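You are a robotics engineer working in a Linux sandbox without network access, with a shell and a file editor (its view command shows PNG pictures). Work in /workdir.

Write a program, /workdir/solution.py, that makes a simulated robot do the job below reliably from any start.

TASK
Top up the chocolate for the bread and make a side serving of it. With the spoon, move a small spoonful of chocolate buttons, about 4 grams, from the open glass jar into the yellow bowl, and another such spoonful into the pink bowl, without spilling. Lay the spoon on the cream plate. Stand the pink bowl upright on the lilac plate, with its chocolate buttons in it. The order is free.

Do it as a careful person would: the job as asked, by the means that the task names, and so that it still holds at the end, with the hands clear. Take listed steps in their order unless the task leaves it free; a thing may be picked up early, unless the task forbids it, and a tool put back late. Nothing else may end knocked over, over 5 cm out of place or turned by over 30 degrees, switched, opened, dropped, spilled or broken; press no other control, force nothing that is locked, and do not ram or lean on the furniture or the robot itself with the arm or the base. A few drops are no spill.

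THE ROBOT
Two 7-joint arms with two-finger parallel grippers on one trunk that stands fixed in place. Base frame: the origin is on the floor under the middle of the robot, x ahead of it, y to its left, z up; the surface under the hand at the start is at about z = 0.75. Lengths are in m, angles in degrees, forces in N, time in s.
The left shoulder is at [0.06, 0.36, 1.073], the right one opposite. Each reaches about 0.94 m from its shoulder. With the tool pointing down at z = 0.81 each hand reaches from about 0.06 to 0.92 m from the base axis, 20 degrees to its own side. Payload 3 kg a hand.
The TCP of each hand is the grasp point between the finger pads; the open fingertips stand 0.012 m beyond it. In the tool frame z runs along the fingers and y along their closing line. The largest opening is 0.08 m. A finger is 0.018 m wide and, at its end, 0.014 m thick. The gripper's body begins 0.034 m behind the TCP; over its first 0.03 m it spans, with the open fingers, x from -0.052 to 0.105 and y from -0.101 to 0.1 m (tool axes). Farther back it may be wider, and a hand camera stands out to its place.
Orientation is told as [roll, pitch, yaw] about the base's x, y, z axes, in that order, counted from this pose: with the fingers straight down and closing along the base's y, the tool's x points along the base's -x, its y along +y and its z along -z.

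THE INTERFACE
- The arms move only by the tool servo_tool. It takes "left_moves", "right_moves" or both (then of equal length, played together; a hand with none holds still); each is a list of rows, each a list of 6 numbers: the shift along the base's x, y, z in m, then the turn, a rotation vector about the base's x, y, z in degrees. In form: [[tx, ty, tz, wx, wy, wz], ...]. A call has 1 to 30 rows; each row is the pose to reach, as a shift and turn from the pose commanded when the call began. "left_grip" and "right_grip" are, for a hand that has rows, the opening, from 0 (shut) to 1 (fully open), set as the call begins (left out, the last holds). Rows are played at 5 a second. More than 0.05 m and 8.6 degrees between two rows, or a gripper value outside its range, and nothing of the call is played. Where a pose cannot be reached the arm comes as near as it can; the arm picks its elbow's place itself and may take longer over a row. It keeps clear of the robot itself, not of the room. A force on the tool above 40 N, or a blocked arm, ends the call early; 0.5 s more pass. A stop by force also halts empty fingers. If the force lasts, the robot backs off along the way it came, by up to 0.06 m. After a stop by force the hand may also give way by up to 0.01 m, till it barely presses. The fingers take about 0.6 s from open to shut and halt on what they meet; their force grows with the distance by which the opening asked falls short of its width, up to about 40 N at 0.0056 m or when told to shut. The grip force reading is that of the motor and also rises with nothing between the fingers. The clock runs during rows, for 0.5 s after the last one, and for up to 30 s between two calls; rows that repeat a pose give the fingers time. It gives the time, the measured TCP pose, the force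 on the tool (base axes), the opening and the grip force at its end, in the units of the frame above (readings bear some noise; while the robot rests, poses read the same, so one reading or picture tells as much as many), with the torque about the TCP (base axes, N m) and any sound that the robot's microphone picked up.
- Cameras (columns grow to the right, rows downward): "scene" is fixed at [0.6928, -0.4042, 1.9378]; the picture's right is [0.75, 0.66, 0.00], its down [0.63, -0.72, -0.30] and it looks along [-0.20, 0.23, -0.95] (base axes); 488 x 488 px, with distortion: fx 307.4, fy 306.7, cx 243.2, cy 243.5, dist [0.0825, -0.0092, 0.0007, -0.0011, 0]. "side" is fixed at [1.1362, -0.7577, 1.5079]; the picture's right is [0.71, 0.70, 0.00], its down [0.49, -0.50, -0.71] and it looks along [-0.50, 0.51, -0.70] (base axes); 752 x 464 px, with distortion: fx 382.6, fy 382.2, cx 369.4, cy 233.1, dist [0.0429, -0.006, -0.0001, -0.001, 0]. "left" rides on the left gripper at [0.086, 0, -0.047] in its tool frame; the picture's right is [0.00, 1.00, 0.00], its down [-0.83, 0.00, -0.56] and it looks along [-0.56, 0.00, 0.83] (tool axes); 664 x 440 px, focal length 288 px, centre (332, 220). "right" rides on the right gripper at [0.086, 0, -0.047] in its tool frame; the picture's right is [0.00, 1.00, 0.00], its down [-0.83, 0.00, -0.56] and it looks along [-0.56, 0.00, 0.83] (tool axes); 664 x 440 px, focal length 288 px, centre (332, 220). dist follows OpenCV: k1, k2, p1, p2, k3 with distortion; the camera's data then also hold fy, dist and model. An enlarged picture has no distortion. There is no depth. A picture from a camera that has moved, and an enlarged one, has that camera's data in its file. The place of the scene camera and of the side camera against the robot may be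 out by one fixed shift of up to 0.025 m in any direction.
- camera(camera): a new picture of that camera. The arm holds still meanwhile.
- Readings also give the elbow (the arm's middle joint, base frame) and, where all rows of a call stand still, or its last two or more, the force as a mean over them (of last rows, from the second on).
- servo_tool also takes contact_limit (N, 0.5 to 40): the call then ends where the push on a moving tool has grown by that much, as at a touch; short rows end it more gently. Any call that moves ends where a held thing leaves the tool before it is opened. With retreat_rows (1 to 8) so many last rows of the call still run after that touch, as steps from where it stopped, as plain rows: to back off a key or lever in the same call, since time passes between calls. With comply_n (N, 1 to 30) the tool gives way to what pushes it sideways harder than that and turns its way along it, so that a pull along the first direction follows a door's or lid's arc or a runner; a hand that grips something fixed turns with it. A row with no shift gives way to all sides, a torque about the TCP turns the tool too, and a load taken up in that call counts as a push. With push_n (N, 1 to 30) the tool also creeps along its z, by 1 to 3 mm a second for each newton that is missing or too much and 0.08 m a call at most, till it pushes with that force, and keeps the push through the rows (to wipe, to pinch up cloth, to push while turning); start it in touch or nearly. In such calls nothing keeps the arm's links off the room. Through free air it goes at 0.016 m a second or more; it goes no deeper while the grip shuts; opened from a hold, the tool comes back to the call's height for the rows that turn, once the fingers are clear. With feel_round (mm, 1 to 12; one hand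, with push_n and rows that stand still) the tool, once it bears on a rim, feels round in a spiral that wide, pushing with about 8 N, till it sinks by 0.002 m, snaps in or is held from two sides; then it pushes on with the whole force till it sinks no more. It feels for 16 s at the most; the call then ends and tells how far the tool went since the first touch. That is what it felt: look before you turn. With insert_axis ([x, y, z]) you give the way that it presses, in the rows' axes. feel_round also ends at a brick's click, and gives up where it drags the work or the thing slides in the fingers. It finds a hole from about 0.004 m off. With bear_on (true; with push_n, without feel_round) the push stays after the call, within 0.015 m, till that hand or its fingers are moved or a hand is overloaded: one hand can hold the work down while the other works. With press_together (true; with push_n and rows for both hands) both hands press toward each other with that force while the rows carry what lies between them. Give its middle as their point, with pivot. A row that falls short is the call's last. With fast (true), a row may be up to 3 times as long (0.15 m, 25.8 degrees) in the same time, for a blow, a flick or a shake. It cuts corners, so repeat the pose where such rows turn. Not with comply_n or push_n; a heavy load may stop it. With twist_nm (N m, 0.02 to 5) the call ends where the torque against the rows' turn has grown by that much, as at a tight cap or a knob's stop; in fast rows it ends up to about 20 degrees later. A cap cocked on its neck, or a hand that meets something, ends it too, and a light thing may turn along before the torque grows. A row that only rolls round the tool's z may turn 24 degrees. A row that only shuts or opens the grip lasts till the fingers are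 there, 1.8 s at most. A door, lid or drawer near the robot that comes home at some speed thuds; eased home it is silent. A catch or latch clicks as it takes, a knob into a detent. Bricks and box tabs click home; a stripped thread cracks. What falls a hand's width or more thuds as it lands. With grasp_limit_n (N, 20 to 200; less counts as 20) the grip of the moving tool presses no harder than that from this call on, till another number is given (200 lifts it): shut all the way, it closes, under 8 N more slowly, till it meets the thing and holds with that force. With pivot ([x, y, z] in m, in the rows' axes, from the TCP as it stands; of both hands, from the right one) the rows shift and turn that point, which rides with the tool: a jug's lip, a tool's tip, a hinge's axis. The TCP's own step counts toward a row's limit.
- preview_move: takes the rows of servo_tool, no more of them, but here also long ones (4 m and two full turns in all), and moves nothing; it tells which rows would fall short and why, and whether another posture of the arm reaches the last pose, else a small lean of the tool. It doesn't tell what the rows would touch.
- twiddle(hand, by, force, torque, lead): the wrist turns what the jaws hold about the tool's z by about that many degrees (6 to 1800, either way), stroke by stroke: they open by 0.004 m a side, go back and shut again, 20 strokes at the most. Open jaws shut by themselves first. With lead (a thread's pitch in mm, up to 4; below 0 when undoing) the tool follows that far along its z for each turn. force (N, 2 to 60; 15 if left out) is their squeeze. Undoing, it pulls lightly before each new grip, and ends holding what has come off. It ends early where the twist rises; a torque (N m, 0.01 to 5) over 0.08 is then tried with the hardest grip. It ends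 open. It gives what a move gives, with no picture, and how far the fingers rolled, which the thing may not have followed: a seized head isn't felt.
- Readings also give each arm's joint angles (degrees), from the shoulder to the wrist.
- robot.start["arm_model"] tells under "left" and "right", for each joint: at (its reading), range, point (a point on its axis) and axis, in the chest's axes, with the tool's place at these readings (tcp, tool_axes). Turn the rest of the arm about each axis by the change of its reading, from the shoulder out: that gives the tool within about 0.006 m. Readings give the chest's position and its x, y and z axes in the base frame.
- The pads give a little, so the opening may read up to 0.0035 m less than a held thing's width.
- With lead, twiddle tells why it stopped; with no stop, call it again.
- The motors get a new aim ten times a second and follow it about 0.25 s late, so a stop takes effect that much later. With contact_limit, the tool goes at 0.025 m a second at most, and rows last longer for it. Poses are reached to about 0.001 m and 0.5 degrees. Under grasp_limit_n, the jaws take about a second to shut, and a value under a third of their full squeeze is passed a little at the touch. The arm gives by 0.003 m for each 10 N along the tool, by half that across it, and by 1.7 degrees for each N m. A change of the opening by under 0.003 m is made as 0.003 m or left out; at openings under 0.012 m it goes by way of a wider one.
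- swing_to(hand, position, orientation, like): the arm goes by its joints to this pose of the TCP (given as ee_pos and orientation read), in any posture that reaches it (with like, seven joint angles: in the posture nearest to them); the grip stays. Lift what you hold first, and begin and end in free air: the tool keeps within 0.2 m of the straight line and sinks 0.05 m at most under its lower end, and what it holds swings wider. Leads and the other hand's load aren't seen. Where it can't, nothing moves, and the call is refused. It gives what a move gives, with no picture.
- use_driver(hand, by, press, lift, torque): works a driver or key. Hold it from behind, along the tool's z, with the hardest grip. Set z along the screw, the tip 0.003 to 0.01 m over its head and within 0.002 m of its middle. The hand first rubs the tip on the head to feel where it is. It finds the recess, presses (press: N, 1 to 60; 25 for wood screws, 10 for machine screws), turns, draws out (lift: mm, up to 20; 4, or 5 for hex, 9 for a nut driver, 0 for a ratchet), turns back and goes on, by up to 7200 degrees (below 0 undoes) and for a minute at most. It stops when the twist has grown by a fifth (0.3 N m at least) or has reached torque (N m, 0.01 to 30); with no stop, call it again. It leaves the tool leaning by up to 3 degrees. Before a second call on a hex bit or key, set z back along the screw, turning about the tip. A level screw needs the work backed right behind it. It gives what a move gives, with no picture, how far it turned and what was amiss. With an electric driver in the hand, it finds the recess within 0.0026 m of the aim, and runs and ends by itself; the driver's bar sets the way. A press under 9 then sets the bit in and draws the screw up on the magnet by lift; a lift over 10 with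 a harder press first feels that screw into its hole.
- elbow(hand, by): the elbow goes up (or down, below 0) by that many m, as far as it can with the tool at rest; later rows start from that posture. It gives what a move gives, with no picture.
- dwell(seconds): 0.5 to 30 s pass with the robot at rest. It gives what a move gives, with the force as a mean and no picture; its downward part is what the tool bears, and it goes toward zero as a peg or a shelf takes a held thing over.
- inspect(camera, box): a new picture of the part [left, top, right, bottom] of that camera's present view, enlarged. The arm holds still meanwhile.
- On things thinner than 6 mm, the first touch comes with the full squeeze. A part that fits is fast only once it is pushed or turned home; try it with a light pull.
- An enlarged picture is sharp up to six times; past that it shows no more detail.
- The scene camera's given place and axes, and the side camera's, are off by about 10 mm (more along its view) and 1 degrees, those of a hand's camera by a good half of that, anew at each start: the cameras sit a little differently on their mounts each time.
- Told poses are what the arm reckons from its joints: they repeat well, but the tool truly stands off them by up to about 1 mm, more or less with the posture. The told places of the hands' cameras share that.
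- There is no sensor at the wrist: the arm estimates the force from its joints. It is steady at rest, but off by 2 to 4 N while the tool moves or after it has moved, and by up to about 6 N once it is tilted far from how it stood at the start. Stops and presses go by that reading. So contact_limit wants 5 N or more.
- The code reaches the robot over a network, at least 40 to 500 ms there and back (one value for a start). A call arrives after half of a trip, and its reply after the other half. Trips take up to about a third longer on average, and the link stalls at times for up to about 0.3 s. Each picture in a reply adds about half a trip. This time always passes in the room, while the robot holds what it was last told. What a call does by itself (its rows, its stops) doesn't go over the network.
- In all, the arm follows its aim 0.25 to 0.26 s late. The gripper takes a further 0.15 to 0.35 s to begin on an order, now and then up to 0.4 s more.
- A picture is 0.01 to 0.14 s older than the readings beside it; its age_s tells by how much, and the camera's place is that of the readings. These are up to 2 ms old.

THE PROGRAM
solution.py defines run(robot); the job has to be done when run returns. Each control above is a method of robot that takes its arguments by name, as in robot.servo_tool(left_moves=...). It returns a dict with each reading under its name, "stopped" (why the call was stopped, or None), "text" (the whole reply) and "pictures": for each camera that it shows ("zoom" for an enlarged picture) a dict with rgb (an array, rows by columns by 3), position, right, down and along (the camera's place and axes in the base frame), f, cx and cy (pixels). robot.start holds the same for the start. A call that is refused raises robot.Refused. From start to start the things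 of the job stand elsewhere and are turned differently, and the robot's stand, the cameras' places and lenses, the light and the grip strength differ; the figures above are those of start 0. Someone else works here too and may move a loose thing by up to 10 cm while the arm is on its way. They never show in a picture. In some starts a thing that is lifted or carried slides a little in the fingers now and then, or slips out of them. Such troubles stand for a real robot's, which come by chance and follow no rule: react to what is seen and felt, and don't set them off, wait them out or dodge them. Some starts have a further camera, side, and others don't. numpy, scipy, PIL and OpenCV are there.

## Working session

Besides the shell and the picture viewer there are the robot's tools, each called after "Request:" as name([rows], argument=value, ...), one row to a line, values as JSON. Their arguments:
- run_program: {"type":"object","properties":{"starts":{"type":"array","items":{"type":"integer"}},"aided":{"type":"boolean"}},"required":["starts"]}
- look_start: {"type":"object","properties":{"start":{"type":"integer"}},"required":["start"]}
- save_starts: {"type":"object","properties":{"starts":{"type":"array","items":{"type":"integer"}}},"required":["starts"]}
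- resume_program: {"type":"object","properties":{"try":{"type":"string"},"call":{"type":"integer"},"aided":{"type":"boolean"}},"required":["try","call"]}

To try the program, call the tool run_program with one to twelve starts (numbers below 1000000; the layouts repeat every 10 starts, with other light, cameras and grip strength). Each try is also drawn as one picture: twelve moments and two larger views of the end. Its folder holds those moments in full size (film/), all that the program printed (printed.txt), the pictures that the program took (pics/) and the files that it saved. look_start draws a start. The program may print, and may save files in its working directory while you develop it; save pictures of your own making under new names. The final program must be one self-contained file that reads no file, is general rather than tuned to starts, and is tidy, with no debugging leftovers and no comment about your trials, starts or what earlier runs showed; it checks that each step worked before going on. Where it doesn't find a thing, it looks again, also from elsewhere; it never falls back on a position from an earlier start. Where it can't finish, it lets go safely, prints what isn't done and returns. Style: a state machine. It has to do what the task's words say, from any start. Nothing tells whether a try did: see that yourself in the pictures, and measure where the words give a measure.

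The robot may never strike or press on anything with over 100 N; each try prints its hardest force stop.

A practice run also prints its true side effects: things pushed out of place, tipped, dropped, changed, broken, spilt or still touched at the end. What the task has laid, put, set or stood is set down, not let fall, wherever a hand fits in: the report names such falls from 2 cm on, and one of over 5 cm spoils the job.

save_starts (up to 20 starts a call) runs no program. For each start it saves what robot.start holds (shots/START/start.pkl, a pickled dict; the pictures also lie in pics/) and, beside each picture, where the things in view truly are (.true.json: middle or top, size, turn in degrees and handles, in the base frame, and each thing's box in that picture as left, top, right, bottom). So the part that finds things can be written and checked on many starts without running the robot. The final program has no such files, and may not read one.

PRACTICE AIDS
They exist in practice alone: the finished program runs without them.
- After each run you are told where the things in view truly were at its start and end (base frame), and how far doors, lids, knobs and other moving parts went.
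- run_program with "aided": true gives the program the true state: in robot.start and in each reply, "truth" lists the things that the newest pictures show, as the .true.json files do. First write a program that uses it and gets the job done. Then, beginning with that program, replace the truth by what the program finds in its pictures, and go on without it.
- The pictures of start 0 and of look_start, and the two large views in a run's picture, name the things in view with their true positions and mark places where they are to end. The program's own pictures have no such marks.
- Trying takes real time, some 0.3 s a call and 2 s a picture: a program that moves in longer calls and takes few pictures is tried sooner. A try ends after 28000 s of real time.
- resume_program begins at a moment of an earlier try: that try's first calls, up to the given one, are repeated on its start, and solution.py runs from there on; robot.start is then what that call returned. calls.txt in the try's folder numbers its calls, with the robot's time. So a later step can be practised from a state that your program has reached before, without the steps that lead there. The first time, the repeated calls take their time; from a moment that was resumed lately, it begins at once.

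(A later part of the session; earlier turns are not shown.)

```bash
cd /workdir && cat src/g_arm.py src/h_count.py src/c_view.py
```

```text
def box_points(low, high, spacing=0.02):
    """Points all over the faces of a box."""
    lines = [np.linspace(a, b, 2 + int(abs(b - a) / spacing)) for a, b in zip(low, high)]
    points = np.stack(np.meshgrid(*lines), -1).reshape(-1, 3)
    return points[np.any(np.isclose(points, low) | np.isclose(points, high), axis=1)]


HAND_BOXES = [((-0.034, -0.102, -0.125), (0.034, 0.102, -0.034)), ((0.034, -0.03, -0.075), (0.106, 0.03, -0.034))]
HAND_POINTS = np.concatenate([box_points(*box) for box in HAND_BOXES])
JOINT_ROOM = 3.0
ARM_GAP = 0.06
Route = namedtuple("Route", "start over goal joints postures")


def finger_boxes(gap, pad=0.0):
    for side in (1, -1):
        yield (-0.010 - pad, side * (gap / 2 - pad), -0.010), (0.010 + pad, side * (gap / 2 + 0.015 + pad), 0.012 + pad)
        yield (-0.011 - pad, side * (gap / 2 - pad), -0.036), (0.011 + pad, side * (gap / 2 + 0.027 + pad), -0.010 + pad)


class Arm:
    """One arm: its readings, its moves and its camera."""

    def __init__(self, rig, side):
        self.rig, self.robot, self.side = rig, rig.robot, side
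        self.chain = Chain(self.robot.start["arm_model"][side], np.array(self.robot.start["chest position"]))
        self.rest = pose([0.36, 1.45 * self.chain.shoulder[1], 1.12], TOOL_DOWN)
        self.lens = View(self.robot.start["pictures"][side])
        self.mount, self.white = np.zeros(6), self.lens.white
        self.load, self.laden = np.zeros((0, 3)), False

    @property
    def other(self):
        return self.rig.right if self is self.rig.left else self.rig.left

    @property
    def pose(self):
        reading = self.rig.reading
        axes = Rotation.from_euler("xyz", reading[self.side + "_orientation"], degrees=True).as_matrix()
        return pose(reading[self.side + "_ee_pos"], axes @ TOOL_DOWN)

    @property
    def joints(self):
        return np.array(self.rig.reading[self.side + "_joint angles"], float)

    @property
    def gap(self):
        return float(self.rig.reading[self.side + "_finger_gap"])

    def at(self, goal, distance, angle):
        off = apart(self.pose, goal)
        return off[0] <= distance and off[1] <= angle

    def shape(self, joints, whole=True):
        """Balls (middles and radii) that fill the arm; unless whole, without the fingers and their load."""
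        tool, points, _ = self.chain.forward(joints)
        parts = [HAND_POINTS]
        if whole:
            parts += [self.load] + [box_corners(*box) for box in finger_boxes(self.gap)]
        hand = place(tool, np.concatenate(parts))
        bends = [points[0], points[2], points[3], points[4], place(tool, [0, 0, -0.21])]
        links = np.concatenate([np.linspace(a, b, 6) for a, b in zip(bends, bends[1:])]
                               + [place(tool, [[0, 0, -0.16], [0, 0, -0.26]])])
        return np.r_[hand, links], np.r_[np.zeros(len(hand)), np.full(len(links), 0.06)]

    def clearance(self, joints, whole=True):
        """The least distance to the table and the things on it."""
        return self.rig.room.clearance(*self.shape(joints, whole))

    def elbow_room(self, postures, their_posture=None):
        """The least distance to the other arm, in the posture given or as it stands now."""
        theirs, their_radii = self.other.shape(self.other.joints if their_posture is None else their_posture)
        return min((cdist(mine, theirs) - radii[:, None] - their_radii).min() for mine, radii in map(self.shape, postures))

    def posture(self, goal, margin=0.02, whole=True):
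        """A posture at the goal that has room in the joints and is clear of the things, or None."""
        joints = self.chain.posture(goal)
        if joints is None or self.chain.room(joints) < JOINT_ROOM or self.clearance(joints, whole) < margin:
            return None
        return joints

    def ease(self, joints, way, margin=0.005, whole=False):
        """The least room in the joints on a way from the given posture; below 0 where the way is barred."""
        postures = self.chain.follow(joints, way)
        if postures is None or min(self.clearance(posture, whole) for posture in postures) < margin:
            return -1.0
        return min(map(self.chain.room, postures))

    def make_room(self, postures):
        """Send the other arm to rest if it is in the way of these postures."""
        if self.elbow_room(postures) < ARM_GAP:
            self.other.park()

    def send(self, way, opening=None, **options):
        """Go through the poses, a row each, as far as the arm gets; tells why it was stopped, or None."""
        if opening is not None:
            options[self.side + "_grip"] = float(np.clip(opening / 0.08, 0, 1))
        way = through([self.pose] + list(way), 0.045, 8.0)
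        for part in np.array_split(np.arange(len(way)), int(np.ceil(len(way) / 30))):
            now = self.pose
            options[self.side + "_moves"] = [
                np.r_[way[k][:3, 3] - now[:3, 3], turn_between(now[:3, :3], way[k][:3, :3])].tolist() for k in part]
            stopped = self.rig.note(self.robot.servo_tool(**options))["stopped"]
            if stopped or not self.at(way[part[-1]], 0.01, 5.0):
                return stopped
        return None

    def play(self, way, opening=None, **options):
        """Go through the poses and make sure that the last one is reached."""
        postures = self.chain.follow(self.joints, way[::2] + way[-1:])
        if postures is not None:
            self.make_room(postures)
        stopped = self.send(way, opening, **options)
        if not stopped and self.at(way[-1], 0.01, 5.0) and not self.at(way[-1], 0.0015, 1.0):
            stopped = self.send(way[-1:] * 2, **options)
        if stopped:
            raise Trouble(f"the {self.side} arm was stopped: {stopped}")
        if not self.at(way[-1], 0.004, 2.5):
            raise ShortOfGoal(f"the {self.side} arm fell short")

    def move(self, goal, step=0.03, angle=6.0, **options):
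        self.play(between(self.pose, goal, step, angle), **options)

    def grip(self, opening, **options):
        self.send([self.pose] * 5, opening, **options)

    def raised(self, goal, height):
        """The goal, lifted where need be till the hand and its load are that high over the table."""
        lowest = place(goal, np.r_[HAND_POINTS, self.load, [[0, 0.06, 0.012], [0, -0.06, 0.012]]])[:, 2].min()
        return shifted(goal, UP * max(0.0, self.rig.room.table + height - lowest))

    def route(self, goal, joints):
        """A way to the goal in the given posture: up into free air, across by the joints and down; or None."""
        for height in (0.16, 0.22, 0.30):
            start, over = self.raised(self.pose, height), self.raised(goal, height)
            rise = self.chain.follow(self.joints, between(self.pose, start))
            fall = self.chain.follow(joints, between(goal, over))
            if fall is None:
                return None
            if rise is None:
                start, rise = self.pose, [self.joints]
            across = list(np.linspace(rise[-1], fall[-1], 12))
            if min(map(self.clearance, across)) > min(0.035, self.clearance(rise[-1]) - 0.002):
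                return Route(start, over, goal, fall[-1], rise + across + fall)
        return None

    def travel(self, route, careful=True):
        """Go a route; if careful, the other arm is sent to rest where it is in the way."""
        if route is None:
            raise Trouble(f"the {self.side} arm has no free way")
        if self.at(route.goal, 0.001, 1.0):
            return
        if careful:
            self.make_room(route.postures)
        if not self.at(route.start, 0.002, 2.0):
            self.send(between(self.pose, route.start))
        if not self.swing(route.over, route.joints):
            if careful:
                self.other.park()
            if not (careful and self.swing(route.over, route.joints)):
                self.move(route.over)
        if not self.at(route.goal, 0.002, 2.0):
            self.move(route.goal)

    def swing(self, goal, joints):
        """Go to the goal by the joints; tells whether the robot found a way."""
        angles = Rotation.from_matrix(goal[:3, :3] @ TOOL_DOWN).as_euler("xyz", degrees=True)
        try:
            reply = self.robot.swing_to(hand=self.side, position=goal[:3, 3].tolist(), orientation=angles.tolist(),
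                                        like=joints.tolist())
        except self.robot.Refused:
            return False
        if self.rig.note(reply)["stopped"]:
            raise Trouble(f"the {self.side} arm was stopped: {reply['stopped']}")
        return True

    def park(self):
        if self.laden:
            raise ShortOfGoal(f"the {self.side} arm is in the way")
        self.travel(self.route(self.rest, self.chain.posture(self.rest)), careful=False)

    def go(self, goals, beside=()):
        """Go to the first of the poses that is easy to get to, and tell whether there was one.

        beside holds postures that the other arm has or will have; it then stays where it is.
        """
        beside = list(beside) + [self.other.joints] * self.other.laden
        for goal in goals:
            joints = self.posture(goal, 0.03)
            if joints is None or self.chain.room(joints) < 10:
                continue
            if any(self.elbow_room([joints], theirs) < ARM_GAP + 0.01 for theirs in beside):
                continue
            route = self.route(goal, joints)
            if route and not (beside and self.elbow_room(route.postures) < ARM_GAP):
                try:
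                    self.travel(route, careful=not beside)
                    return True
                except ShortOfGoal:
                    continue
        return False

    def aim(self, target, sights, beside=()):
        """Point the camera at a target by the first of the sights (distance, heading, dip) that can be had."""
        return self.go((camera_pose(target, *sight, roll) for sight in sights for roll in (0, -60, 60, -120, 120, 180)),
                       beside)

    def hover(self, goal, joints, over):
        """Go to a pose from which a straight way leads to the goal, to be reached in the given posture."""
        self.travel(self.route(over, self.chain.follow(joints, between(goal, over))[-1]))

    def look(self, point=None, radius=0.0):
        """A picture from the hand's camera; with a point, an enlarged one of what lies round it."""
        if point is None:
            picture = self.robot.camera(camera=self.side)["pictures"][self.side]
        else:
            lens = self.lens
            local = (point - place(self.pose, CAMERA_AT)) @ self.pose[:3, :3] @ CAMERA_AXES - self.mount[:3]
            local = local @ cv2.Rodrigues(self.mount[3:])[0]
            half = lens.size / 2 * np.clip(radius * lens.focal[0] / local[2] / (lens.size[1] / 2), 1 / 6, 1)
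            middle = np.clip(local[:2] / local[2] * lens.focal + lens.middle, half, lens.size - half)
            box = np.round(np.r_[middle - half, middle + half]).astype(int).tolist()
            picture = self.robot.inspect(camera=self.side, box=box)["pictures"]["zoom"]
        view = View(picture, self.mount, self.white)
        for arm in (self, self.other):
            for box in list(finger_boxes(arm.gap, 0.005 if arm is self else 0.003)) + (HAND_BOXES if arm is not self else []):
                view.hide(place(arm.pose, box_corners(*box)))
        view.hide(place(self.pose, self.load))
        if point is None:
            for middle, radius in zip(*self.other.shape(self.other.joints)):
                if radius:
                    view.hide(middle + 0.8 * radius * box_corners([-1] * 3, [1] * 3))
            self.rig.room.note_ground(view)
        return view


GROUND_CELL = 0.005
GROUND = level_grid(WORK_LOW, WORK_HIGH, GROUND_CELL, NOMINAL_TABLE)
CLUTTER_HEIGHT = 0.038


class Room:
    """What is known of the table, the round things on it, the spoon while it lies, and where the table is bare."""

    def __init__(self):
        self.table, self.things, self.spoon = NOMINAL_TABLE, {}, None
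        self.bare = np.zeros(GROUND.shape[:2], bool)
        self.to_clutter = np.zeros(GROUND.shape[:2])

    def note_ground(self, view):
        """Note where a view shows the table, or one of the known things on it."""
        bright, red, blue = view.tints()
        plain = (np.abs(red - 0.03) < 0.12) & (np.abs(blue + 0.05) < 0.14) & (bright > -0.75)
        share, seen = view.sample(plain.astype(np.float32), GROUND)
        self.bare |= seen & (share > 0.9) & (np.linalg.norm(GROUND - view.at, axis=2) < 2.2 * (view.at[2] - self.table))
        known = [(centre, KINDS[name].radius + 0.02) for name, centre in self.things.items()]
        if self.spoon is not None:
            known += [(point, 0.02) for point in place(self.spoon, SPOON_POINTS)]
        for centre, radius in known:
            self.bare |= np.linalg.norm(GROUND[..., :2] - centre[:2], axis=2) < radius
        self.to_clutter = GROUND_CELL * ndimage.distance_transform_edt(ndimage.binary_opening(self.bare, disc(5)))

    def clearance(self, points, radii=0.0, but=()):
        """The least distance of balls to the table and to what is on it, leaving out the things named."""
        gaps = points[:, 2] - self.table
        cells = (points[:, :2] - WORK_LOW).T / GROUND_CELL
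        out = ndimage.map_coordinates(self.to_clutter, cells, order=0, mode="nearest") - GROUND_CELL
        bodies = [(out, gaps - CLUTTER_HEIGHT)]
        for name, centre in self.things.items():
            if name not in but:
                bodies.append((np.linalg.norm(points[:, :2] - centre[:2], axis=1) - KINDS[name].radius - 0.0015,
                               points[:, 2] - centre[2] - KINDS[name].height - 0.0015))
        for out, over in bodies:
            outside = np.hypot(np.maximum(out, 0), np.maximum(over, 0))
            gaps = np.minimum(gaps, outside + np.minimum(np.maximum(out, over), 0))
        if self.spoon is not None and "spoon" not in but:
            gaps = np.minimum(gaps, cdist(points, place(self.spoon, SPOON_POINTS)).min(axis=1) - 0.008)
        return float((gaps - radii).min())

    def on_table(self, points):
        """Whether all points are surely over the table, as they lie between things that stand on it."""
        rims = [centre + KINDS[name].patch * flat(angle) for name, centre in self.things.items() for angle in range(0, 360, 45)]
        return np.all(Delaunay(np.array(rims)[:, :2]).find_simplex(points[..., :2]) >= 0, axis=-1)

    def lying(self, middle, heading):
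        """The spoon's pose flat on the table."""
        return pose(np.r_[middle[:2], self.table], turn("z", heading))

    def resting(self, middle, heading):
        """The pose in which the spoon comes to rest at a place, on the table or the dishes that stand there."""
        along = np.linspace(-0.09, 0.092, 92)
        heights = np.full(len(along), self.table)
        for name, centre in self.things.items():
            if name != "jar":
                radii = np.linalg.norm((middle + np.outer(along, flat(heading)) - centre)[:, :2], axis=1)
                heights = np.maximum(heights, centre[2] + np.interp(radii, *SECTIONS[name.split()[1]], right=-1.0))
        pitches = np.arange(-30.0, 30.1, 0.25)
        slopes = np.tan(np.radians(pitches))
        lifts = (heights - spoon_section(along)[2] + np.outer(slopes, along)).max(axis=1)
        best = np.argmin(lifts - slopes * SPOON_BALANCE)
        return pose(np.r_[middle[:2], lifts[best]], turn("z", heading) @ turn("y", pitches[best]))


class Rig:
    """The robot, its newest readings and the room round it."""

    def __init__(self, robot):
        self.robot, self.reading, self.room = robot, dict(robot.start), Room()
        self.left, self.right = Arm(self, "left"), Arm(self, "right")

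    def note(self, reply):
        self.reading.update(reply)
        return reply


BUTTON_RADIUS = 0.005


def chocolate(view):
    """How much each pixel looks like a button itself; its mirror images in steel are darker and richer."""
    red, green, blue = np.moveaxis(np.log(cv2.GaussianBlur(view.relative(), (0, 0), 1.0) + 0.02), -1, 0)
    warmth = red - blue
    brown = np.clip((warmth - 0.15) / 0.1, 0, 1) * np.clip((red - green - 0.1) / 0.08, 0, 1)
    return (brown * np.clip((1.08 - warmth) / 0.15, 0, 1) * (red > -2.0) * (green < -0.45)).astype(np.float32)


def button_places():
    """Where the middle of a button on the spoon may be, and how unlikely each place is."""
    x, y, over = np.mgrid[38:98, -20:21, 2:16] / 1000
    width, edge, under = spoon_section(x)
    inside = np.abs(y) < width + 0.002
    z = under + (edge - under) * np.minimum((y / (width + 1e-4)) ** 2, 1) + over
    return np.c_[x[inside], y[inside], z[inside]], 0.002 * (1000 * over[inside] - 6) ** 2


def find_buttons(views, spoon):
    """The middles of the buttons on the spoon: discs are laid out till they explain the chocolate in all views."""
    places, unlikely = button_places()
    cell, layers = 0.0004, []
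    button = disc(0.86 * BUTTON_RADIUS / cell).astype(np.float32)
    for view in views:
        shrink = view.metres_per_pixel(place(spoon, SPOON_HOLLOW)) / cell
        mask = cv2.resize(chocolate(view), None, fx=shrink, fy=shrink, interpolation=cv2.INTER_AREA)
        mask = cv2.morphologyEx(cv2.morphologyEx(mask, cv2.MORPH_OPEN, disc(2.3)), cv2.MORPH_CLOSE, disc(2.3))
        spots = np.round((view.project(place(spoon, places)) + 0.5) * shrink - 0.5).astype(int)
        layers.append((mask, np.clip(spots, 0, np.array(mask.shape[::-1]) - 1)))

    def best_beside(others):
        gain = -unlikely
        for mask, spots in layers:
            unexplained = mask.copy()
            for other in others:
                cv2.circle(unexplained, spots[other].tolist(), round(1.04 * BUTTON_RADIUS / cell), 0.0, -1)
            worth = cv2.filter2D(unexplained - 0.6 * (1 - mask), -1, button / button.sum())
            gain = gain + worth[spots[:, 1], spots[:, 0]] / len(layers)
        if others:
            gain[cdist(places, places[others]).min(axis=1) < 1.3 * BUTTON_RADIUS] = -1.0
        return int(gain.argmax()), float(gain.max())

    found = []
    while len(found) < 12:
        new, gain = best_beside(found)
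        if gain < 0.03:
            break
        found.append(new)
        for k in range(len(found)):
            found[k] = best_beside(found[:k] + found[k + 1:])[0]
    return places[found]


class View:
    """A picture and its camera; mount is the camera's shift and turn against its told place."""

    def __init__(self, picture, mount=None, white=None):
        self.rgb = np.ascontiguousarray(picture["rgb"]).astype(np.uint8)
        self.told_at = np.array(picture["position"], float)
        self.told_axes = Rotation.from_matrix(np.c_[picture["right"], picture["down"], picture["along"]]).as_matrix()
        self.focal = np.array([picture["f"], picture.get("fy", picture["f"])], float)
        self.middle = np.array([picture["cx"], picture["cy"]], float)
        if np.any(picture.get("dist", 0.0)):
            lens = np.array([[self.focal[0], 0, self.middle[0]], [0, self.focal[1], self.middle[1]], [0, 0, 1]])
            self.rgb = cv2.undistort(self.rgb, lens, np.array(picture["dist"], float))
        self.size = np.array(self.rgb.shape[1::-1])
        self.mount(np.zeros(6) if mount is None else mount)
        self.clear = np.ones(self.rgb.shape[:2], np.uint8)
        self.white = self.table_colour(white)

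    def mount(self, offset):
        self.at = self.told_at + self.told_axes @ offset[:3]
        self.axes = self.told_axes @ cv2.Rodrigues(np.array(offset[3:], float))[0]

    def project(self, points):
        local = (np.asarray(points, float) - self.at) @ self.axes
        return local[..., :2] / np.maximum(local[..., 2:], 1e-3) * self.focal + self.middle

    def rays(self, pixels):
        plane = (np.asarray(pixels, float) - self.middle) / self.focal
        return np.concatenate([plane, np.ones(plane.shape[:-1] + (1,))], -1) @ self.axes.T

    def at_height(self, pixels, z):
        rays = self.rays(pixels)
        return self.at + rays * (z - self.at[2]) / rays[..., 2:]

    def shows(self, pixels, border=2):
        return np.all((pixels >= border) & (pixels <= self.size - 1 - border), axis=-1)

    def sample(self, image, points):
        """The image's values where the points (a 2-d array of them) are seen, and which are in it."""
        pixels = self.project(points).astype(np.float32)
        values = cv2.remap(image, pixels[..., 0], pixels[..., 1], cv2.INTER_LINEAR, borderMode=cv2.BORDER_REPLICATE)
        clear = cv2.remap(self.clear, pixels[..., 0], pixels[..., 1], cv2.INTER_NEAREST)
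        return values, self.shows(pixels) & (clear > 0)

    def metres_per_pixel(self, point):
        return float((np.asarray(point) - self.at) @ self.axes[:, 2] / self.focal[0])

    def hide(self, corners):
        """Leave out the part of the picture that a convex body covers."""
        corners = np.asarray(corners)
        corners = corners[(corners - self.at) @ self.axes[:, 2] > 0.01]
        if len(corners) > 2:
            outline = cv2.convexHull(np.clip(self.project(corners), -2e4, 2e4).astype(np.int32))
            cv2.fillConvexPoly(self.clear, outline, 0)

    def table_colour(self, hint):
        """The bare table's colour in this picture; hint is its colour in another of this camera."""
        if hint is None:
            x, y = np.meshgrid(np.arange(0.36, 0.95, 0.01), np.arange(-0.48, 0.6, 0.01))
            colours, seen = self.sample(self.rgb, np.dstack([x, y, np.full_like(x, NOMINAL_TABLE)]))
            hint = np.median(colours[seen] if seen.sum() > 200 else self.rgb.reshape(-1, 3), axis=0)
        colours = self.rgb[::4, ::4].reshape(-1, 3) + 6.0
        hue = np.log(colours[:, ::2] / colours[:, 1:2]) - np.log((hint[::2] + 6.0) / (hint[1] + 6.0))
        alike = (np.abs(hue).max(axis=1) < 0.05) & (colours[:, 1] > 0.55 * hint[1])
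        return np.median(colours[alike], axis=0) - 6.0 if alike.mean() > 0.05 else hint

    def tints(self, blur=1.0):
        """Brightness, redness and blueness against the table, as logarithms."""
        logs = np.log((cv2.GaussianBlur(self.rgb.astype(np.float32), (0, 0), blur) + 6) / np.float32(self.white + 6))
        return logs[..., 1], logs[..., 0] - logs[..., 1], logs[..., 2] - logs[..., 1]

    def relative(self):
        return self.rgb / np.float32(self.white)


def level_grid(low, high, cell, z):
    """Points of a level grid, x along the rows and y along the columns."""
    x, y = np.meshgrid(np.arange(low[0], high[0], cell), np.arange(low[1], high[1], cell), indexing="ij")
    return np.dstack([x, y, np.full_like(x, z)])


def box_corners(low, high):
    return np.array([[x, y, z] for x in (low[0], high[0]) for y in (low[1], high[1]) for z in (low[2], high[2])])


def disc(radius):
    span = np.arange(-int(radius), int(radius) + 1)
    return (np.hypot(span[:, None], span) <= radius).astype(np.uint8)
```

```bash
cd /workdir && cat src/f_spoon.py src/e_round.py; cat exp/common.py exp/full.py exp/e10.py; cat ex.sh lg.sh
```

```text
# The spoon as it lies on a table, x from its middle towards the tip: x, half width and height of its
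# edge, and the height of its underside, in mm.
SPOON_SHAPE = np.array([
    [-94.5, 0.0, 2.0, 1.0], [-93.0, 3.3, 1.9, 0.9], [-90.0, 5.2, 1.7, 0.6], [-85.0, 5.8, 1.4, 0.3],
    [-75.0, 5.7, 1.5, 0.3], [-65.0, 5.5, 2.3, 1.2], [-55.0, 5.2, 3.4, 2.3], [-45.0, 4.8, 5.0, 3.9],
    [-25.0, 4.0, 8.6, 7.5], [-5.0, 3.2, 12.6, 11.5], [15.0, 2.4, 16.3, 15.2], [25.0, 2.5, 17.0, 15.9],
    [32.0, 3.0, 16.2, 15.0], [35.5, 4.5, 15.3, 13.0], [38.5, 10.2, 14.6, 9.5], [44.5, 15.4, 13.8, 5.0],
    [52.0, 18.4, 13.0, 1.8], [61.0, 19.6, 12.3, 0.1], [70.0, 18.7, 11.9, 0.2], [78.5, 15.8, 11.7, 2.2],
    [86.0, 11.8, 11.7, 5.2], [92.0, 6.9, 11.9, 8.8], [94.3, 3.4, 12.0, 10.8], [94.6, 0.0, 12.0, 11.2]]) / 1000
SPOON_TIP = np.array([0.0946, 0.0, 0.012])
SPOON_HOLLOW = np.array([0.065, 0.0, 0.008])
SPOON_BALANCE = 0.015


def spoon_outline(count=140):
    """Points round the spoon's edge and the directions along it."""
    half = SPOON_SHAPE[:, :3]
    ring = np.r_[half, half[-2::-1] * [1, -1, 1]]
    run = np.r_[0, np.cumsum(np.linalg.norm(np.diff(ring, axis=0), axis=1))]

    def at(lengths):
        return np.column_stack([np.interp(lengths % run[-1], run, ring[:, k]) for k in range(3)])

    lengths = np.linspace(0, run[-1], count, endpoint=False)
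    along = at(lengths + 0.0015) - at(lengths - 0.0015)
    return at(lengths), along / np.linalg.norm(along, axis=1)[:, None]


OUTLINE, OUTLINE_ALONG = spoon_outline()
OUTLINE_OUT = np.cross(UP, OUTLINE_ALONG)
SPOON_POINTS = OUTLINE[::6]


def spoon_section(along):
    """The spoon's half width, the height of its edge and that of its underside at places along it."""
    return [np.interp(along, SPOON_SHAPE[:, 0], SPOON_SHAPE[:, k]) for k in (1, 2, 3)]


def edge_field(image, blur, faint):
    """The squared directions of an image's edges (xx, xy, yy), each edge counting up to 1."""
    image = cv2.GaussianBlur(image.astype(np.float32), (0, 0), blur)
    across, down = (cv2.Sobel(image, -1, *order, ksize=3) * blur / 8 for order in ((1, 0), (0, 1)))
    return np.dstack([across * across, across * down, down * down]) / (across ** 2 + down ** 2 + faint ** 2)[..., None]


def spot_spoon(view, table, low=WORK_LOW, high=WORK_HIGH):
    """The likeliest rough pose of the spoon, as a glinting grey shape on a plain ground, and a score up to 1."""
    cell = 0.002
    points = level_grid(np.asarray(low)[:2] - 0.12, np.asarray(high)[:2] + 0.12, cell, table + 0.010)
    tints, seen = view.sample(np.dstack(view.tints(0.6)), points)
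    bright = tints[..., 0]
    ground = cv2.medianBlur(np.clip(bright * 60 + 180, 0, 255).astype(np.uint8), 41) / 60.0 - 3.0
    marked = np.clip((np.abs(bright - ground) - 0.2) / 0.25, 0, 1).astype(np.float32) * seen
    marked = cv2.morphologyEx(marked, cv2.MORPH_CLOSE, disc(2))
    metal = marked * (np.abs(tints[..., 1]) < 0.3) * (np.abs(tints[..., 2]) < 0.35) * (ground > -0.8)
    stem = cv2.GaussianBlur(cv2.dilate(metal, disc(1)), (0, 0), 1.0)
    around = cv2.GaussianBlur(np.maximum(marked, 0.3 * ~seen).astype(np.float32), (0, 0), 1.0)
    filled = cv2.filter2D(metal, -1, disc(8) / np.float32(disc(8).sum()))
    starts = np.argwhere((filled > 0.3) & (filled > cv2.dilate(filled, disc(4)) - 0.12))
    starts = starts[np.argsort(-filled[tuple(starts.T)])[:3000]]
    handle = np.c_[np.linspace(-0.155, -0.035, 15), np.zeros(15), np.zeros(15)]
    ring = np.array([flat(angle) * [0.044, 0.033, 0] for angle in range(-140, 141, 20)])
    beside = np.r_[handle + [0, 0.018, 0], handle - [0, 0.018, 0], [[-0.175, 0, 0], [-0.185, 0, 0]] * 3]

    def read(image, offsets):
        at = starts[:, None] + np.round(offsets[:, :2] / cell).astype(int)
        return image[np.clip(at[..., 0], 0, image.shape[0] - 1), np.clip(at[..., 1], 0, image.shape[1] - 1)].mean(axis=1)

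    best = 0.0, None
    for heading in range(0, 360, 3) if len(starts) else ():
        axes = turn("z", heading)
        score = np.minimum(filled[tuple(starts.T)] - read(around, ring @ axes.T), 0.7) / 0.7
        score = np.maximum(score, 0) * (read(stem, handle @ axes.T) - read(around, beside @ axes.T))
        if score.max() > best[0]:
            hollow = np.r_[points[tuple(starts[score.argmax()])][:2], table]
            best = float(score.max()), pose(hollow - axes[:, 0] * SPOON_HOLLOW[0], axes)
    return best[1], best[0]


def fit_spoon(views, frame, spread, pivot=np.zeros(3), part=None):
    """The spoon's pose that best lays its outline on the edges in the views, and a score up to 1.

    spread is the doubt about the frame: three shifts in m and three turns in degrees about the pivot,
    all in the spoon's axes. part picks the points of the outline that count.
    """
    part = np.ones(len(OUTLINE), bool) if part is None else part
    spread, random = np.asarray(spread, float), np.random.default_rng(0)
    weight, fields = 1 + 3 * OUTLINE_OUT[part, 0] ** 2, []
    for view in views:
        scale = view.metres_per_pixel(place(frame, OUTLINE[part].mean(axis=0)))
        field = edge_field(view.tints(0.5)[0], max(0.6, 0.0002 / scale), 0.09) * view.clear[..., None]
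        fields.append((view, scale, field))

    def frames(guesses):
        spins = Rotation.from_rotvec(guesses[:, 3:] * spread[3:], degrees=True).as_matrix()
        shifts = guesses[:, :3] * spread[:3] + pivot - spins @ pivot
        return place(frame, shifts), frame[:3, :3] @ spins

    def scores(guesses, blurred, width):
        shifts, spins = frames(guesses)
        total, counted = 0.0, 0.0
        for view, field in blurred:
            def spots(points):
                return view.project(points[part] @ spins.transpose(0, 2, 1) + shifts[:, None]).astype(np.float32)

            def read(pixels):
                return cv2.remap(field, pixels[..., 0], pixels[..., 1], cv2.INTER_LINEAR)

            on = spots(OUTLINE)
            along = spots(OUTLINE + 0.001 * OUTLINE_ALONG) - on
            along /= np.linalg.norm(along, axis=-1, keepdims=True) + 1e-9
            edge, beside = read(on), read(spots(OUTLINE + (0.0016 + 2 * width) * OUTLINE_OUT))
            fit = ((edge[..., 2] - edge[..., 0]) * (along[..., 0] ** 2 - along[..., 1] ** 2)
                   - 4 * edge[..., 1] * along[..., 0] * along[..., 1])
            total = total + (fit - 0.7 * (beside[..., 0] + beside[..., 2])) @ weight
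            counted += view.sample(view.clear, place(frame, OUTLINE[part])[None])[1][0] @ weight
        return total / max(counted, 0.5 * weight.sum())

    middle, scatter = np.zeros(6), np.eye(6)
    for width, tries, rounds in ((0.002, 1500, 3), (0.0008, 500, 4), (0.0003, 300, 6)):
        blurred = [(view, cv2.GaussianBlur(field, (0, 0), max(0.4, width / scale))) for view, scale, field in fields]
        for _ in range(rounds):
            guesses = middle + random.standard_normal((tries, 6)) @ np.linalg.cholesky(scatter + 1e-5 * np.eye(6)).T
            merit = scores(guesses, blurred, width) - 0.002 * (guesses ** 2).sum(axis=1)
            elite = guesses[np.argsort(merit)[-30:]]
            middle, scatter = elite.mean(axis=0), 1.5 * np.cov(elite.T) + 0.1 * scatter
    shifts, spins = frames(middle[None])
    return pose(shifts[0], spins[0]), float(scores(middle[None], blurred, width)[0])


# A round thing: the radius and height of its rim, the radius and height of its coloured part, the
# slope of the view up to which the rim is its outline, and the mix of colours that sets it off.
Kind = namedtuple("Kind", "radius height patch patch_height slope mix")
KINDS = {
    "jar": Kind(0.0460, 0.1090, 0.034, 0.025, 9.0, (0.33, 0.33, 0.33)),
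    "yellow bowl": Kind(0.0603, 0.0480, 0.056, 0.040, 0.35, (1.0, 0.0, -1.0)),
    "pink bowl": Kind(0.0603, 0.0480, 0.056, 0.040, 0.35, (1.0, -1.0, 0.0)),
    "cream plate": Kind(0.0744, 0.0175, 0.070, 0.015, 1.0, (0.0, 1.2, -1.0)),
    "lilac plate": Kind(0.0744, 0.0175, 0.070, 0.015, 1.0, (0.0, -1.0, 1.0)),
}
JAR_WALL = 0.003
PLATE_FLOOR = 0.0105
# The upper side of the dishes: distances from the axis, and the heights there.
SECTIONS = {"plate": ([0.055, 0.071, 0.0744], [PLATE_FLOOR, 0.019, 0.018]),
            "bowl": ([0.025, 0.045, 0.057, 0.0603], [0.005, 0.018, 0.05, 0.05])}
WORK_LOW, WORK_HIGH = np.array([0.14, -0.70]), np.array([1.14, 0.74])
Rim = namedtuple("Rim", "centre radius support pixels view")


def colour_mask(view, name):
    bright, red, blue = view.tints()
    if name == "yellow bowl":
        return (red > 0.24) & (blue < -0.75)
    if name == "cream plate":
        return (blue < -0.07) & (blue > -0.27) & (red > -0.02) & (red < 0.14) & (bright > -0.22)
    if name == "lilac plate":
        return (red + blue > 0.22) & (blue > 0.07) & (red > 0.0) & (red < 0.34) & (bright > -1.8)
    pink = (red > 0.28) & (blue > -0.16) & (bright > -1.1)
    if name == "pink bowl":
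        return pink
    return (red > 0.05) & (blue > -0.38) & (blue < 0.03) & (bright < -0.75) & ~pink


def round_scores(view, name, table, low, high):
    """Places on a grid, a score up to 1 for a round thing's colours there, and how much of it would be seen."""
    kind, cell = KINDS[name], 0.004
    points = level_grid(np.asarray(low)[:2] - 0.1, np.asarray(high)[:2] + 0.1, cell, table + kind.patch_height)
    share, seen = view.sample(colour_mask(view, name).astype(np.float32), points)
    seen = seen.astype(np.float32)
    inner = disc(kind.patch / cell).astype(np.float32)
    outer = disc(kind.radius / cell + 7).astype(np.float32)
    outer -= np.pad(disc(kind.radius / cell + 2), 5)

    def mean(values, kernel):
        return cv2.filter2D(values, -1, kernel / kernel.sum(), borderType=cv2.BORDER_CONSTANT)

    score = mean(share * seen, inner) / (0.25 + 0.75 * mean(seen, inner)) - mean(share * seen, outer)
    return points.reshape(-1, 3) - UP * kind.patch_height, score.ravel(), mean(seen, inner).ravel()


def spot_round(view, name, table, low=WORK_LOW, high=WORK_HIGH, avoid=()):
    """The likeliest rough place of a round thing by its colour, away from places to avoid, and its score."""
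    places, scores, _ = round_scores(view, name, table, low, high)
    for centre in avoid:
        scores[np.linalg.norm(places - centre, axis=1) < 0.06] = 0.0
    return places[scores.argmax()], float(scores.max())


def has_moved(view, name, centre):
    """Whether a view, which may show only a part of the place, speaks against a round thing standing there."""
    places, scores, seen = round_scores(view, name, centre[2], centre - 0.04, centre + 0.04)
    near = np.linalg.norm(places - centre, axis=1) < 0.012
    most = seen[near].mean() / (0.25 + 0.75 * seen[near].mean())
    return scores.max() > scores[near].max() + 0.15 or (most > 0.3 and scores[near].max() < 0.2 * most)


def fit_circle(points, centre, radius):
    def misfit(guess):
        return np.r_[np.linalg.norm(points - guess[:2], axis=1) - guess[2], 0.3 * (guess[2] - radius)]

    fit = least_squares(misfit, np.r_[centre, radius], loss="cauchy", f_scale=4e-4, x_scale=1e-3)
    return fit.x[:2], fit.x[2], np.abs(fit.fun[:-1])


def trace_rim(view, name, near, reach=0.012, spread=0.0):
    """The rim of a round thing that stands within reach of near; spread is the doubt about its size."""
    kind = KINDS[name]
    z = near[2] + kind.height
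    fine = max(0.0005, 0.8 * view.metres_per_pixel(np.r_[near[:2], z]))
    cell, half = 0.0004, kind.radius + reach + spread + 0.008
    points = level_grid(near[:2] - half, near[:2] + half, cell, z)
    image = view.relative() @ np.float32(kind.mix)
    image = cv2.GaussianBlur(image, (0, 0), max(0.5, 0.5 * cell / view.metres_per_pixel(points[0, 0])))
    patch, seen = view.sample(image, points)
    seen = ndimage.minimum_filter(seen, 7)
    slopes = np.dstack([ndimage.gaussian_filter(patch, fine / cell, order=order) for order in ((1, 0), (0, 1))])
    slopes *= seen[..., None] * fine / cell
    slopes_soft = slopes / (np.linalg.norm(slopes, axis=2, keepdims=True) + (0.004 if name == "jar" else 0.01))
    angles = np.linspace(0, 2 * np.pi, 120, endpoint=False)
    outward = np.c_[np.cos(angles), np.sin(angles)]
    to_camera = view.at - np.r_[near[:2], z]
    outward = outward[(outward @ to_camera[:2] - kind.radius) / to_camera[2] < kind.slope]

    def edge(field, centres, radii, order):
        """How much of a rim's edge there is at the radii from the centres, in each direction."""
        def fall(offset):
            at = centres[..., None, :] + outward * (radii[..., None, None] + offset)
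            at = np.moveaxis((at - points[0, 0, :2]) / cell, -1, 0)
            return -sum(ndimage.map_coordinates(field[..., k], at, order=order) * outward[:, k] for k in (0, 1))
        if name == "jar":
            return np.sqrt(np.abs(fall(-JAR_WALL / 2) * fall(JAR_WALL / 2)))
        return fall(0.0)

    steps = np.arange(-reach, reach + 1e-6, 0.0008 if name == "jar" else 0.001)
    centres = near[:2] + np.dstack(np.meshgrid(steps, steps, indexing="ij")).reshape(-1, 2)
    radii = kind.radius + np.linspace(-spread, spread, 1 + 2 * int(np.ceil(spread / 0.0009)))
    scores = np.array([edge(slopes_soft, centres, np.array(radius), 0).mean(axis=1) for radius in radii])
    which, where = np.unravel_index(np.argmax(scores), scores.shape)
    centre, radius = centres[where], radii[which]
    for window in (0.0022, 0.0014):
        offsets = np.linspace(-window, window, 29)
        profile = edge(slopes, centre, radius + offsets, 1)
        peak = profile.argmax(axis=0)
        strong = (peak > 0) & (peak < len(offsets) - 1) & (profile.max(axis=0) > (0.002 if name == "jar" else 0.006))
        if strong.sum() < 15:
            return Rim(np.r_[centre, near[2]], radius, 0.0, None, view)
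        found = centre + outward[strong] * (radius + offsets[peak[strong]])[:, None]
        centre, radius, misfit = fit_circle(found, centre, radius)
    good = misfit < max(0.0005 if name == "jar" else 0.0009, 0.6 * fine)
    pixels = view.project(np.c_[found[good], np.full(good.sum(), z)])
    return Rim(np.r_[centre, near[2]], radius, good.sum() / len(angles), pixels, view)


def fit_mount(rims, name, centre):
    """The camera's offset and the thing's place that fit rims seen from several poses, and the misfit."""
    kind = KINDS[name]

    def misfits(guess):
        parts = []
        for rim in rims:
            rim.view.mount(guess[:6])
            points = rim.view.at_height(rim.pixels, guess[8] + kind.height)
            parts.append((np.linalg.norm(points[:, :2] - guess[6:8], axis=1) - kind.radius) / np.sqrt(len(points)))
        return parts

    def cost(guess):
        doubts = np.r_[guess[:3] / 0.006, guess[3:6] / 0.012, (guess[8] - NOMINAL_TABLE) / 0.002]
        return np.concatenate([part / 0.0004 for part in misfits(guess)] + [doubts])

    guess = least_squares(cost, np.r_[np.zeros(6), centre], x_scale=1e-3).x
    return guess[:6], guess[6:], max(np.linalg.norm(part) for part in misfits(guess))

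import pickle
np.set_printoptions(precision=4,suppress=True,linewidth=160)
NM={'jar':'jar','yellow':'yellow bowl','pink':'pink bowl','cream':'cream plate','lilac':'lilac plate'}
def things(tr):
    T={}
    for t in tr:
        n=t['name']
        if n=='plate': n='lilac' if 'cream' in T else 'cream'
        n={'glass jar':'jar','yellow bowl':'yellow','pink bowl':'pink'}.get(n,n)
        if 'chip' not in n: T.setdefault(n,t)
    return T
def pack(v):
    d=dict(v.__dict__);d['rgb']=cv2.imencode('.png',d['rgb'])[1];d['clear']=cv2.imencode('.png',d['clear'])[1];return d
LOG=open('log.txt','w')
def log(*a): print(*a,file=LOG,flush=True)
def guarded(f):
    def run(robot):
        import traceback
        try: f(robot)
        except Exception: log(traceback.format_exc());print('EXC')
    return run
import time, traceback
DATA=[]
def clock(j): return round(j.rig.reading['clock'])
def slip(sp):
    if not sp.arm: return None
    S=grasp_pose(sp.grasp)@sp.hold;p=np.array([sp.grasp.along,0,.001]);return np.r_[(place(S,p)-p)*1000,turn_between(np.eye(3),S[:3,:3])].round(1).tolist()
def wrapstate(name):
    f=getattr(Job,name)
    def g(self,*a):
        t=time.process_time()
        try: r=f(self,*a)
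        except Exception as e:
            log(clock(self),name,'!!',repr(e));raise
        sp=self.spoon
        log(clock(self),name,'->',getattr(r,'__name__',r),'cpu',round(time.process_time()-t,1),*([self.on_spoon,self.served,'slip',slip(sp),'d',round(self.depth,4),sp.arm.gap] if name=='inspect' else [sp.arm.side,tuple(sp.grasp),sp.arm.gap] if name in('fetch_spoon','hand_over','hand_back') and sp.arm else []))
        return r
    g.__name__=name;setattr(Job,name,g)
for n in 'survey fetch_spoon shift_spoon hand_over hand_back inspect scoop pour empty_spoon lay_spoon fetch_bowl stand_bowl shift_bowl check recover'.split(): wrapstate(n)
_fb=find_buttons
def find_buttons(views,spoon):
    r=_fb(views,spoon);DATA.append(dict(views=[pack(v) for v in views],fit=spoon,par=len(r)));pickle.dump(DATA,open('data.pkl','wb'));return r
_hm=has_moved;HM=[]
def has_moved(view,name,centre):
    places,scores,seen=round_scores(view,name,centre[2],centre-.04,centre+.04);near=np.linalg.norm(places-centre,axis=1)<.012
    r=_hm(view,name,centre);log('   moved?',name,r,'best %.2f here %.2f seen %.2f'%(scores.max(),scores[near].max(),seen[near].mean()));return r
_fs=fit_spoon
def fit_spoon(views,*a):
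    r=_fs(views,*a);log('   fit',len(views),round(r[1],2));return r
@guarded
def run(robot):
    job=Job(robot);job.run();log({k:v.round(3).tolist() for k,v in job.room.things.items()},job.room.spoon[:3,3] if job.room.spoon is not None else None)
    ims=[]
    for n in ('yellow bowl','pink bowl','cream plate'):
        c=job.room.things[n];arm=job.finder.go_and_see(c+UP*.03,.24);ims.append(arm.look(c+UP*.01,.06 if 'bowl' in n else .1).rgb)
    cv2.imwrite('end.png',np.hstack(ims)[...,::-1]);job.rig.left.park();job.rig.right.park()
import time, traceback
DATA=[]
def clock(j): return round(j.rig.reading['clock'])
def wrapstate(name):
    f=getattr(Job,name)
    def g(self,*a):
        t=time.process_time()
        try: r=f(self,*a)
        except Exception as e:
            log(clock(self),name,'!!',repr(e));raise
        sp=self.spoon
        log(clock(self),name,'->',getattr(r,'__name__',r),'cpu',round(time.process_time()-t,1),*([self.on_spoon,self.served,'slip',np.round(np.array(sp.slippage())*[1000,1,1],1),'d',round(self.depth,4),sp.arm.gap] if name=='inspect' else [(sp.arm.side,tuple(sp.grasp))] if name=='fetch_spoon' and sp.arm else []))
        return r
    g.__name__=name;setattr(Job,name,g)
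for n in 'survey fetch_spoon shift_spoon inspect scoop pour empty_spoon lay_spoon fetch_bowl stand_bowl shift_bowl check recover'.split(): wrapstate(n)
_fb=find_buttons
def find_buttons(views,spoon):
    r=_fb(views,spoon);DATA.append(dict(views=[pack(v) for v in views],fit=spoon,par=len(r)));pickle.dump(DATA,open('data.pkl','wb'));return r
_hm=has_moved;HM=[]
def has_moved(view,name,centre):
    places,scores,seen=round_scores(view,name,centre[2],centre-.04,centre+.04);near=np.linalg.norm(places-centre,axis=1)<.012
    r=_hm(view,name,centre);log('   moved?',name,r,'best %.2f here %.2f seen %.2f'%(scores.max(),scores[near].max(),seen[near].mean()));return r
_fs=fit_spoon
def fit_spoon(views,*a):
    r=_fs(views,*a);log('   fit',len(views),round(r[1],2));return r
@guarded
def run(robot):
    job=Job(robot);state=job.choose
    while state!=job.scoop:
        try: state=state()
        except Trouble as e: state=job.recover
    sp=job.spoon;arm=sp.arm
    for k in range(8):
        sp.scoop(.0145 if k%2 else .016,.04);job.inspect()
        h=sp.approach('jar',TO_JAR);c=job.room.things['jar']
        def P(p,r,z=.165):
            ax=turn('z',h)@turn('y',p)@turn('x',r);return sp.tool(pose(c+UP*z-ax@SPOON_HOLLOW,ax))
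        seq=[[(0,0),(-33,0),(-33,0),(0,0)],[(0,0),(-15,0),(-15,22),(-15,-22),(0,0)],[(0,0),(-27,0),(-27,0),(8,0),(8,0),(0,0)],[(0,0),(-24,0),(-24,15),(-24,-15),(-24,0),(0,0)]][k%4]
        arm.move(P(0,0),.02,5)
        r=arm.send(through([P(*q) for q in seq],.02,4.5));log('variant',k%4,r,arm.chain.room(arm.joints))
        job.inspect()
        if abs(sp.slippage()[2])>17:
            sp.pour('jar',85);arm.laden=False;job.shift_spoon();job.fetch_spoon();sp.inspect();DATA.pop()
#!/bin/bash
cd /workdir; cat exp/common.py exp/$1.py > exp/_.py; ./build.sh exp/_.py; date
#!/bin/bash
# compact log
for d in "$@"; do echo "== $d"; awk '/^   /{sub(/^ +/,""); gsub(/moved\? /,""); gsub(/ bowl| plate|best |here |seen /," "); gsub(/ +/," "); acc=acc" |"$0; next} {print $0 acc; acc=""}' runs/$d/log.txt | sed 's/ bowl//g; s/cpu [0-9]\.[0-9]//; s/[{}'"'"']//g; s/  */ /g' | awk '!(/recover|!!/ && seen[$2 $3 $4 $5 $6 $7]++>1)'; done
```

```bash
cd /workdir && ls runs | tail -20 && ls runs/018_start7 && ./lg.sh 018_start7 | cut -c1-200 | head -70; cat t4.py; cat t12.py; cat cnt.py
```

```text
010_start27
011_start21
011_start24
011_start26
011_start28
012_start0
012_start21
012_start27
012_start31
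012_start47
013_start7
014_start0
014_start1
014_start4
014_start5
015_start5
016_start1
017_start2
017_start3
018_start7
calls.txt
data.pkl
end.png
film
film.png
log.txt
pics
printed.txt
solution.py
== 018_start7
72 survey -> choose 
96 fetch_spoon !! Trouble(the right arm was stopped: stopped in row 7 (right hand): the held thing left the tool; the commanded pose is now the measured one) |fit 1 0.27 |fit 1 0.27 |fit 1 0.19 |fit 1
108 recover -> choose 
144 fetch_spoon -> choose right (0.014, 180) 0.0055 |fit 1 0.06 |fit 1 0.01 |fit 1 0.17 |fit 1 0.16 |fit 1 0.17 |fit 1 0.2
166 hand_over -> choose left (-0.077, None) 0.0027
177 inspect -> scoop 0 yellow: 0, pink: 0 slip [2.5, -0.7, -1.4, -1.6, -2.1, -0.6] d 0.0145 0.0027 |fit 3 0.41
195 scoop -> inspect |jar False 0.60 0.60 0.95
208 inspect -> scoop 12 yellow: 0, pink: 0 slip [2.3, -1.2, -2.8, -1.3, -2.6, -0.7] d 0.0145 0.0027 |fit 3 0.5
236 scoop -> inspect |jar False 0.60 0.60 1.00 |jar False 0.44 0.43 1.00 |jar False 0.68 0.68 0.94
249 inspect -> scoop 3 yellow: 0, pink: 0 slip [2.4, -1.3, -3.1, -0.9, -2.6, -0.5] d 0.0184 0.0027 |fit 3 0.45
276 scoop -> inspect |jar False 0.54 0.52 1.00 |jar False 0.43 0.40 1.00 |jar False 0.61 0.61 0.96
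288 inspect -> scoop 7 yellow: 0, pink: 0 slip [2.8, -1.3, -3.7, -0.8, -3.0, -0.6] d 0.0169 0.0027 |fit 3 0.47
316 scoop -> inspect |jar False 0.50 0.49 1.00 |jar False 0.67 0.66 1.00 |jar False 0.63 0.63 0.94
329 inspect -> pour 5 yellow: 0, pink: 0 slip [3.1, -1.3, -3.8, -0.5, -3.0, -0.5] d 0.0178 0.0027 |fit 3 0.46
348 pour -> inspect |yellow False 0.79 0.79 1.00 |yellow False 0.78 0.78 1.00 |yellow False 0.68 0.67 0.86
358 inspect -> scoop 0 yellow: 5, pink: 0 slip [3.1, -1.2, -3.1, -1.3, -3.2, -0.6] d 0.0178 0.0027 |fit 3 0.41
378 scoop -> inspect |jar False 0.69 0.69 0.95
390 inspect -> scoop 0 yellow: 5, pink: 0 slip [2.7, -1.6, -3.0, -1.5, -2.6, -0.6] d 0.0178 0.0027 |fit 3 0.42
409 scoop -> inspect |jar False 0.69 0.69 0.95
421 inspect -> scoop 3 yellow: 5, pink: 0 slip [3.0, -1.6, -3.1, -1.7, -2.9, -0.7] d 0.0178 0.0027 |fit 3 0.41
448 scoop -> inspect |jar False 0.55 0.54 1.00 |jar False 0.54 0.53 1.00 |jar False 0.70 0.70 0.94
461 inspect -> scoop 1 yellow: 5, pink: 0 slip [2.9, -1.3, -3.6, -1.1, -2.9, -0.8] d 0.0163 0.0027 |fit 3 0.42
488 scoop -> inspect |jar False 0.52 0.50 1.00 |jar False 0.56 0.52 1.00 |jar False 0.67 0.67 0.95
500 inspect -> scoop 8 yellow: 5, pink: 0 slip [2.7, -1.4, -3.8, -1.5, -3.1, -0.7] d 0.0136 0.0027 |fit 3 0.46
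528 scoop -> inspect |jar False 0.55 0.48 1.00 |jar False 0.54 0.47 1.00 |jar False 0.70 0.70 0.95
541 inspect -> scoop 7 yellow: 5, pink: 0 slip [3.0, -1.2, -4.1, -1.3, -3.0, -0.9] d 0.0151 0.0027 |fit 3 0.41
568 scoop -> inspect |jar False 0.47 0.41 1.00 |jar False 0.54 0.50 1.00 |jar False 0.63 0.63 0.95
581 inspect -> scoop 4 yellow: 5, pink: 0 slip [3.0, -1.2, -3.7, -0.8, -3.1, -0.8] d 0.016 0.0027 |fit 3 0.46
608 scoop -> inspect |jar False 0.47 0.41 1.00 |jar False 0.56 0.49 1.00 |jar False 0.64 0.64 0.95
621 inspect -> scoop 4 yellow: 5, pink: 0 slip [3.2, -1.4, -4.3, -1.1, -3.3, -0.8] d 0.0151 0.0027 |fit 3 0.44
648 scoop -> inspect |jar False 0.67 0.63 1.00 |jar False 0.52 0.51 1.00 |jar False 0.67 0.67 0.95
661 inspect -> scoop 7 yellow: 5, pink: 0 slip [3.1, -1.0, -4.6, -0.7, -3.3, -0.8] d 0.0142 0.0027 |fit 3 0.45
688 scoop -> inspect |jar False 0.53 0.51 1.00 |jar False 0.61 0.59 1.00 |jar False 0.71 0.71 0.95
701 inspect -> pour 5 yellow: 5, pink: 0 slip [3.1, -1.2, -4.7, -1.2, -3.6, -1.0] d 0.0151 0.0027 |fit 3 0.43
721 pour -> inspect |pink False 0.87 0.87 1.00 |pink False 0.83 0.80 1.00 |pink False 0.74 0.69 0.86
732 inspect -> hand_back 0 yellow: 5, pink: 5 slip [3.1, -1.2, -3.5, -1.3, -3.3, -0.9] d 0.0151 0.0027 |fit 3 0.41
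758 hand_back -> choose right (0.014, 180) 0.0055
822 lay_spoon !! Trouble("the cream plate cant be measured")
827 recover -> choose 
898 lay_spoon !! Trouble("the cream plate cant be measured")
1179 lay_spoon !! Trouble(the right arm was stopped: stopped (right hand): the held thing left the tool; the commanded pose is now the measured one)
1216 fetch_spoon !! Trouble(the spoon is not in the fingers) |fit 1 0.08 |fit 1 0.08 |fit 1 0.05 |fit 1 0.07 |fit 1 0.23 |fit 1 0.23 |fit 1 0.23 |fit 1 0.23 |fit 1 0.16 |fit 1 0.21 |fit 1 0.03
1248 fetch_spoon !! Trouble(the spoon is not in the fingers) |fit 1 0.23 |fit 1 0.22 |fit 1 0.22 |fit 1 0.22 |fit 1 0.17 |fit 1 0.2 |fit 1 0.03
1316 fetch_spoon -> choose right (0.014, 0) 0.0055 |fit 1 0.24 |fit 1 0.24 |fit 1 0.24 |fit 1 0.24 |fit 1 0.19 |fit 1 0.18 |fit 1 0.19 |fit 1 0.17
1360 lay_spoon -> choose |cream False 0.82 0.82 0.53 |cream False 0.76 0.76 0.46 |fit 1 0.2 |fit 1 0.22 |fit 1 0.2 |fit 1 0.23
1388 fetch_bowl -> choose |pink False 0.97 0.97 1.00 |pink False 0.83 0.82 0.80
1414 stand_bowl -> check |lilac False 0.74 0.74 0.42 |lilac False 0.68 0.68 0.35
1425 check -> choose |lilac False 0.68 0.68 0.32 |fit 1 0.21 |fit 1 0.22 |fit 1 0.21 |fit 1 0.24
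jar: [0.677, 0.235, 0.75], yellow: [0.632, -0.019, 0.75], cream plate: [0.452, -0.317, 0.75], lilac plate: [0.935, -0.288, 0.75], pink: [0.937, -0.289, 0.76] [ 0.4295 -0.3103 0.7635]
from cnt import *
import sys
S=[s for s in sets(sys.argv[2:]) if s[3]]
ims=[]
for i,(n,V,F,par) in enumerate(S):
    row=[np.ascontiguousarray(show(topdown(w,F,cell=.00025)))[30:] for w in V]
    cv2.putText(row[0],n[4:]+':'+str(par),(2,16),0,.55,(255,0,0),2)
    while len(row)<3: row.append(row[0]*0)
    ims+=row[:3]
save(sys.argv[1],grid(ims,9))
from cnt import *
import sys
S={s[0]:s for s in sets(['0*'])} if 0 else {s[0]:s for s in sets(sys.argv[1].split(','))}
ims=[]
for n in sys.argv[2:]:
    _,V,F,par=S[n]
    if len(V)==5: V=V[1:4]
    for w in V:
        u=w.project(place(F,[.066,0,.008])).astype(int);r=int(.03/w.metres_per_pixel(place(F,SPOON_HOLLOW)))
        im=np.pad(w.relative(),((r,r),(r,r),(0,0)))[u[1]:u[1]+2*r,u[0]:u[0]+2*r]
        im=cv2.resize(show(im),(300,300),interpolation=cv2.INTER_CUBIC);cv2.putText(im,n+':'+str(par),(2,16),0,.55,(255,0,0),2);ims.append(im)
save('a',grid(ims,6))
from dev import *
def sets(pats):
    out=[]
    for pat in pats:
      for f in sorted(glob.glob(f'runs/{pat}/data.pkl')):
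        for i,d in enumerate(pickle.load(open(f,'rb'))):
            out.append((f.split('/')[1].replace('_start','/')+f'/{i}',[unpack(v) for v in d['views'] if v],d['fit'],d.get('par')))
    return out
def topdown(w,F,img=None,z=.009,cell=.00025):
    P=level_grid([.03,-.024],[.10,.024],cell,z);return w.sample(w.relative() if img is None else img,place(F,P))[0]
def show(rel): return np.clip(rel,0,1)**.6*255
```

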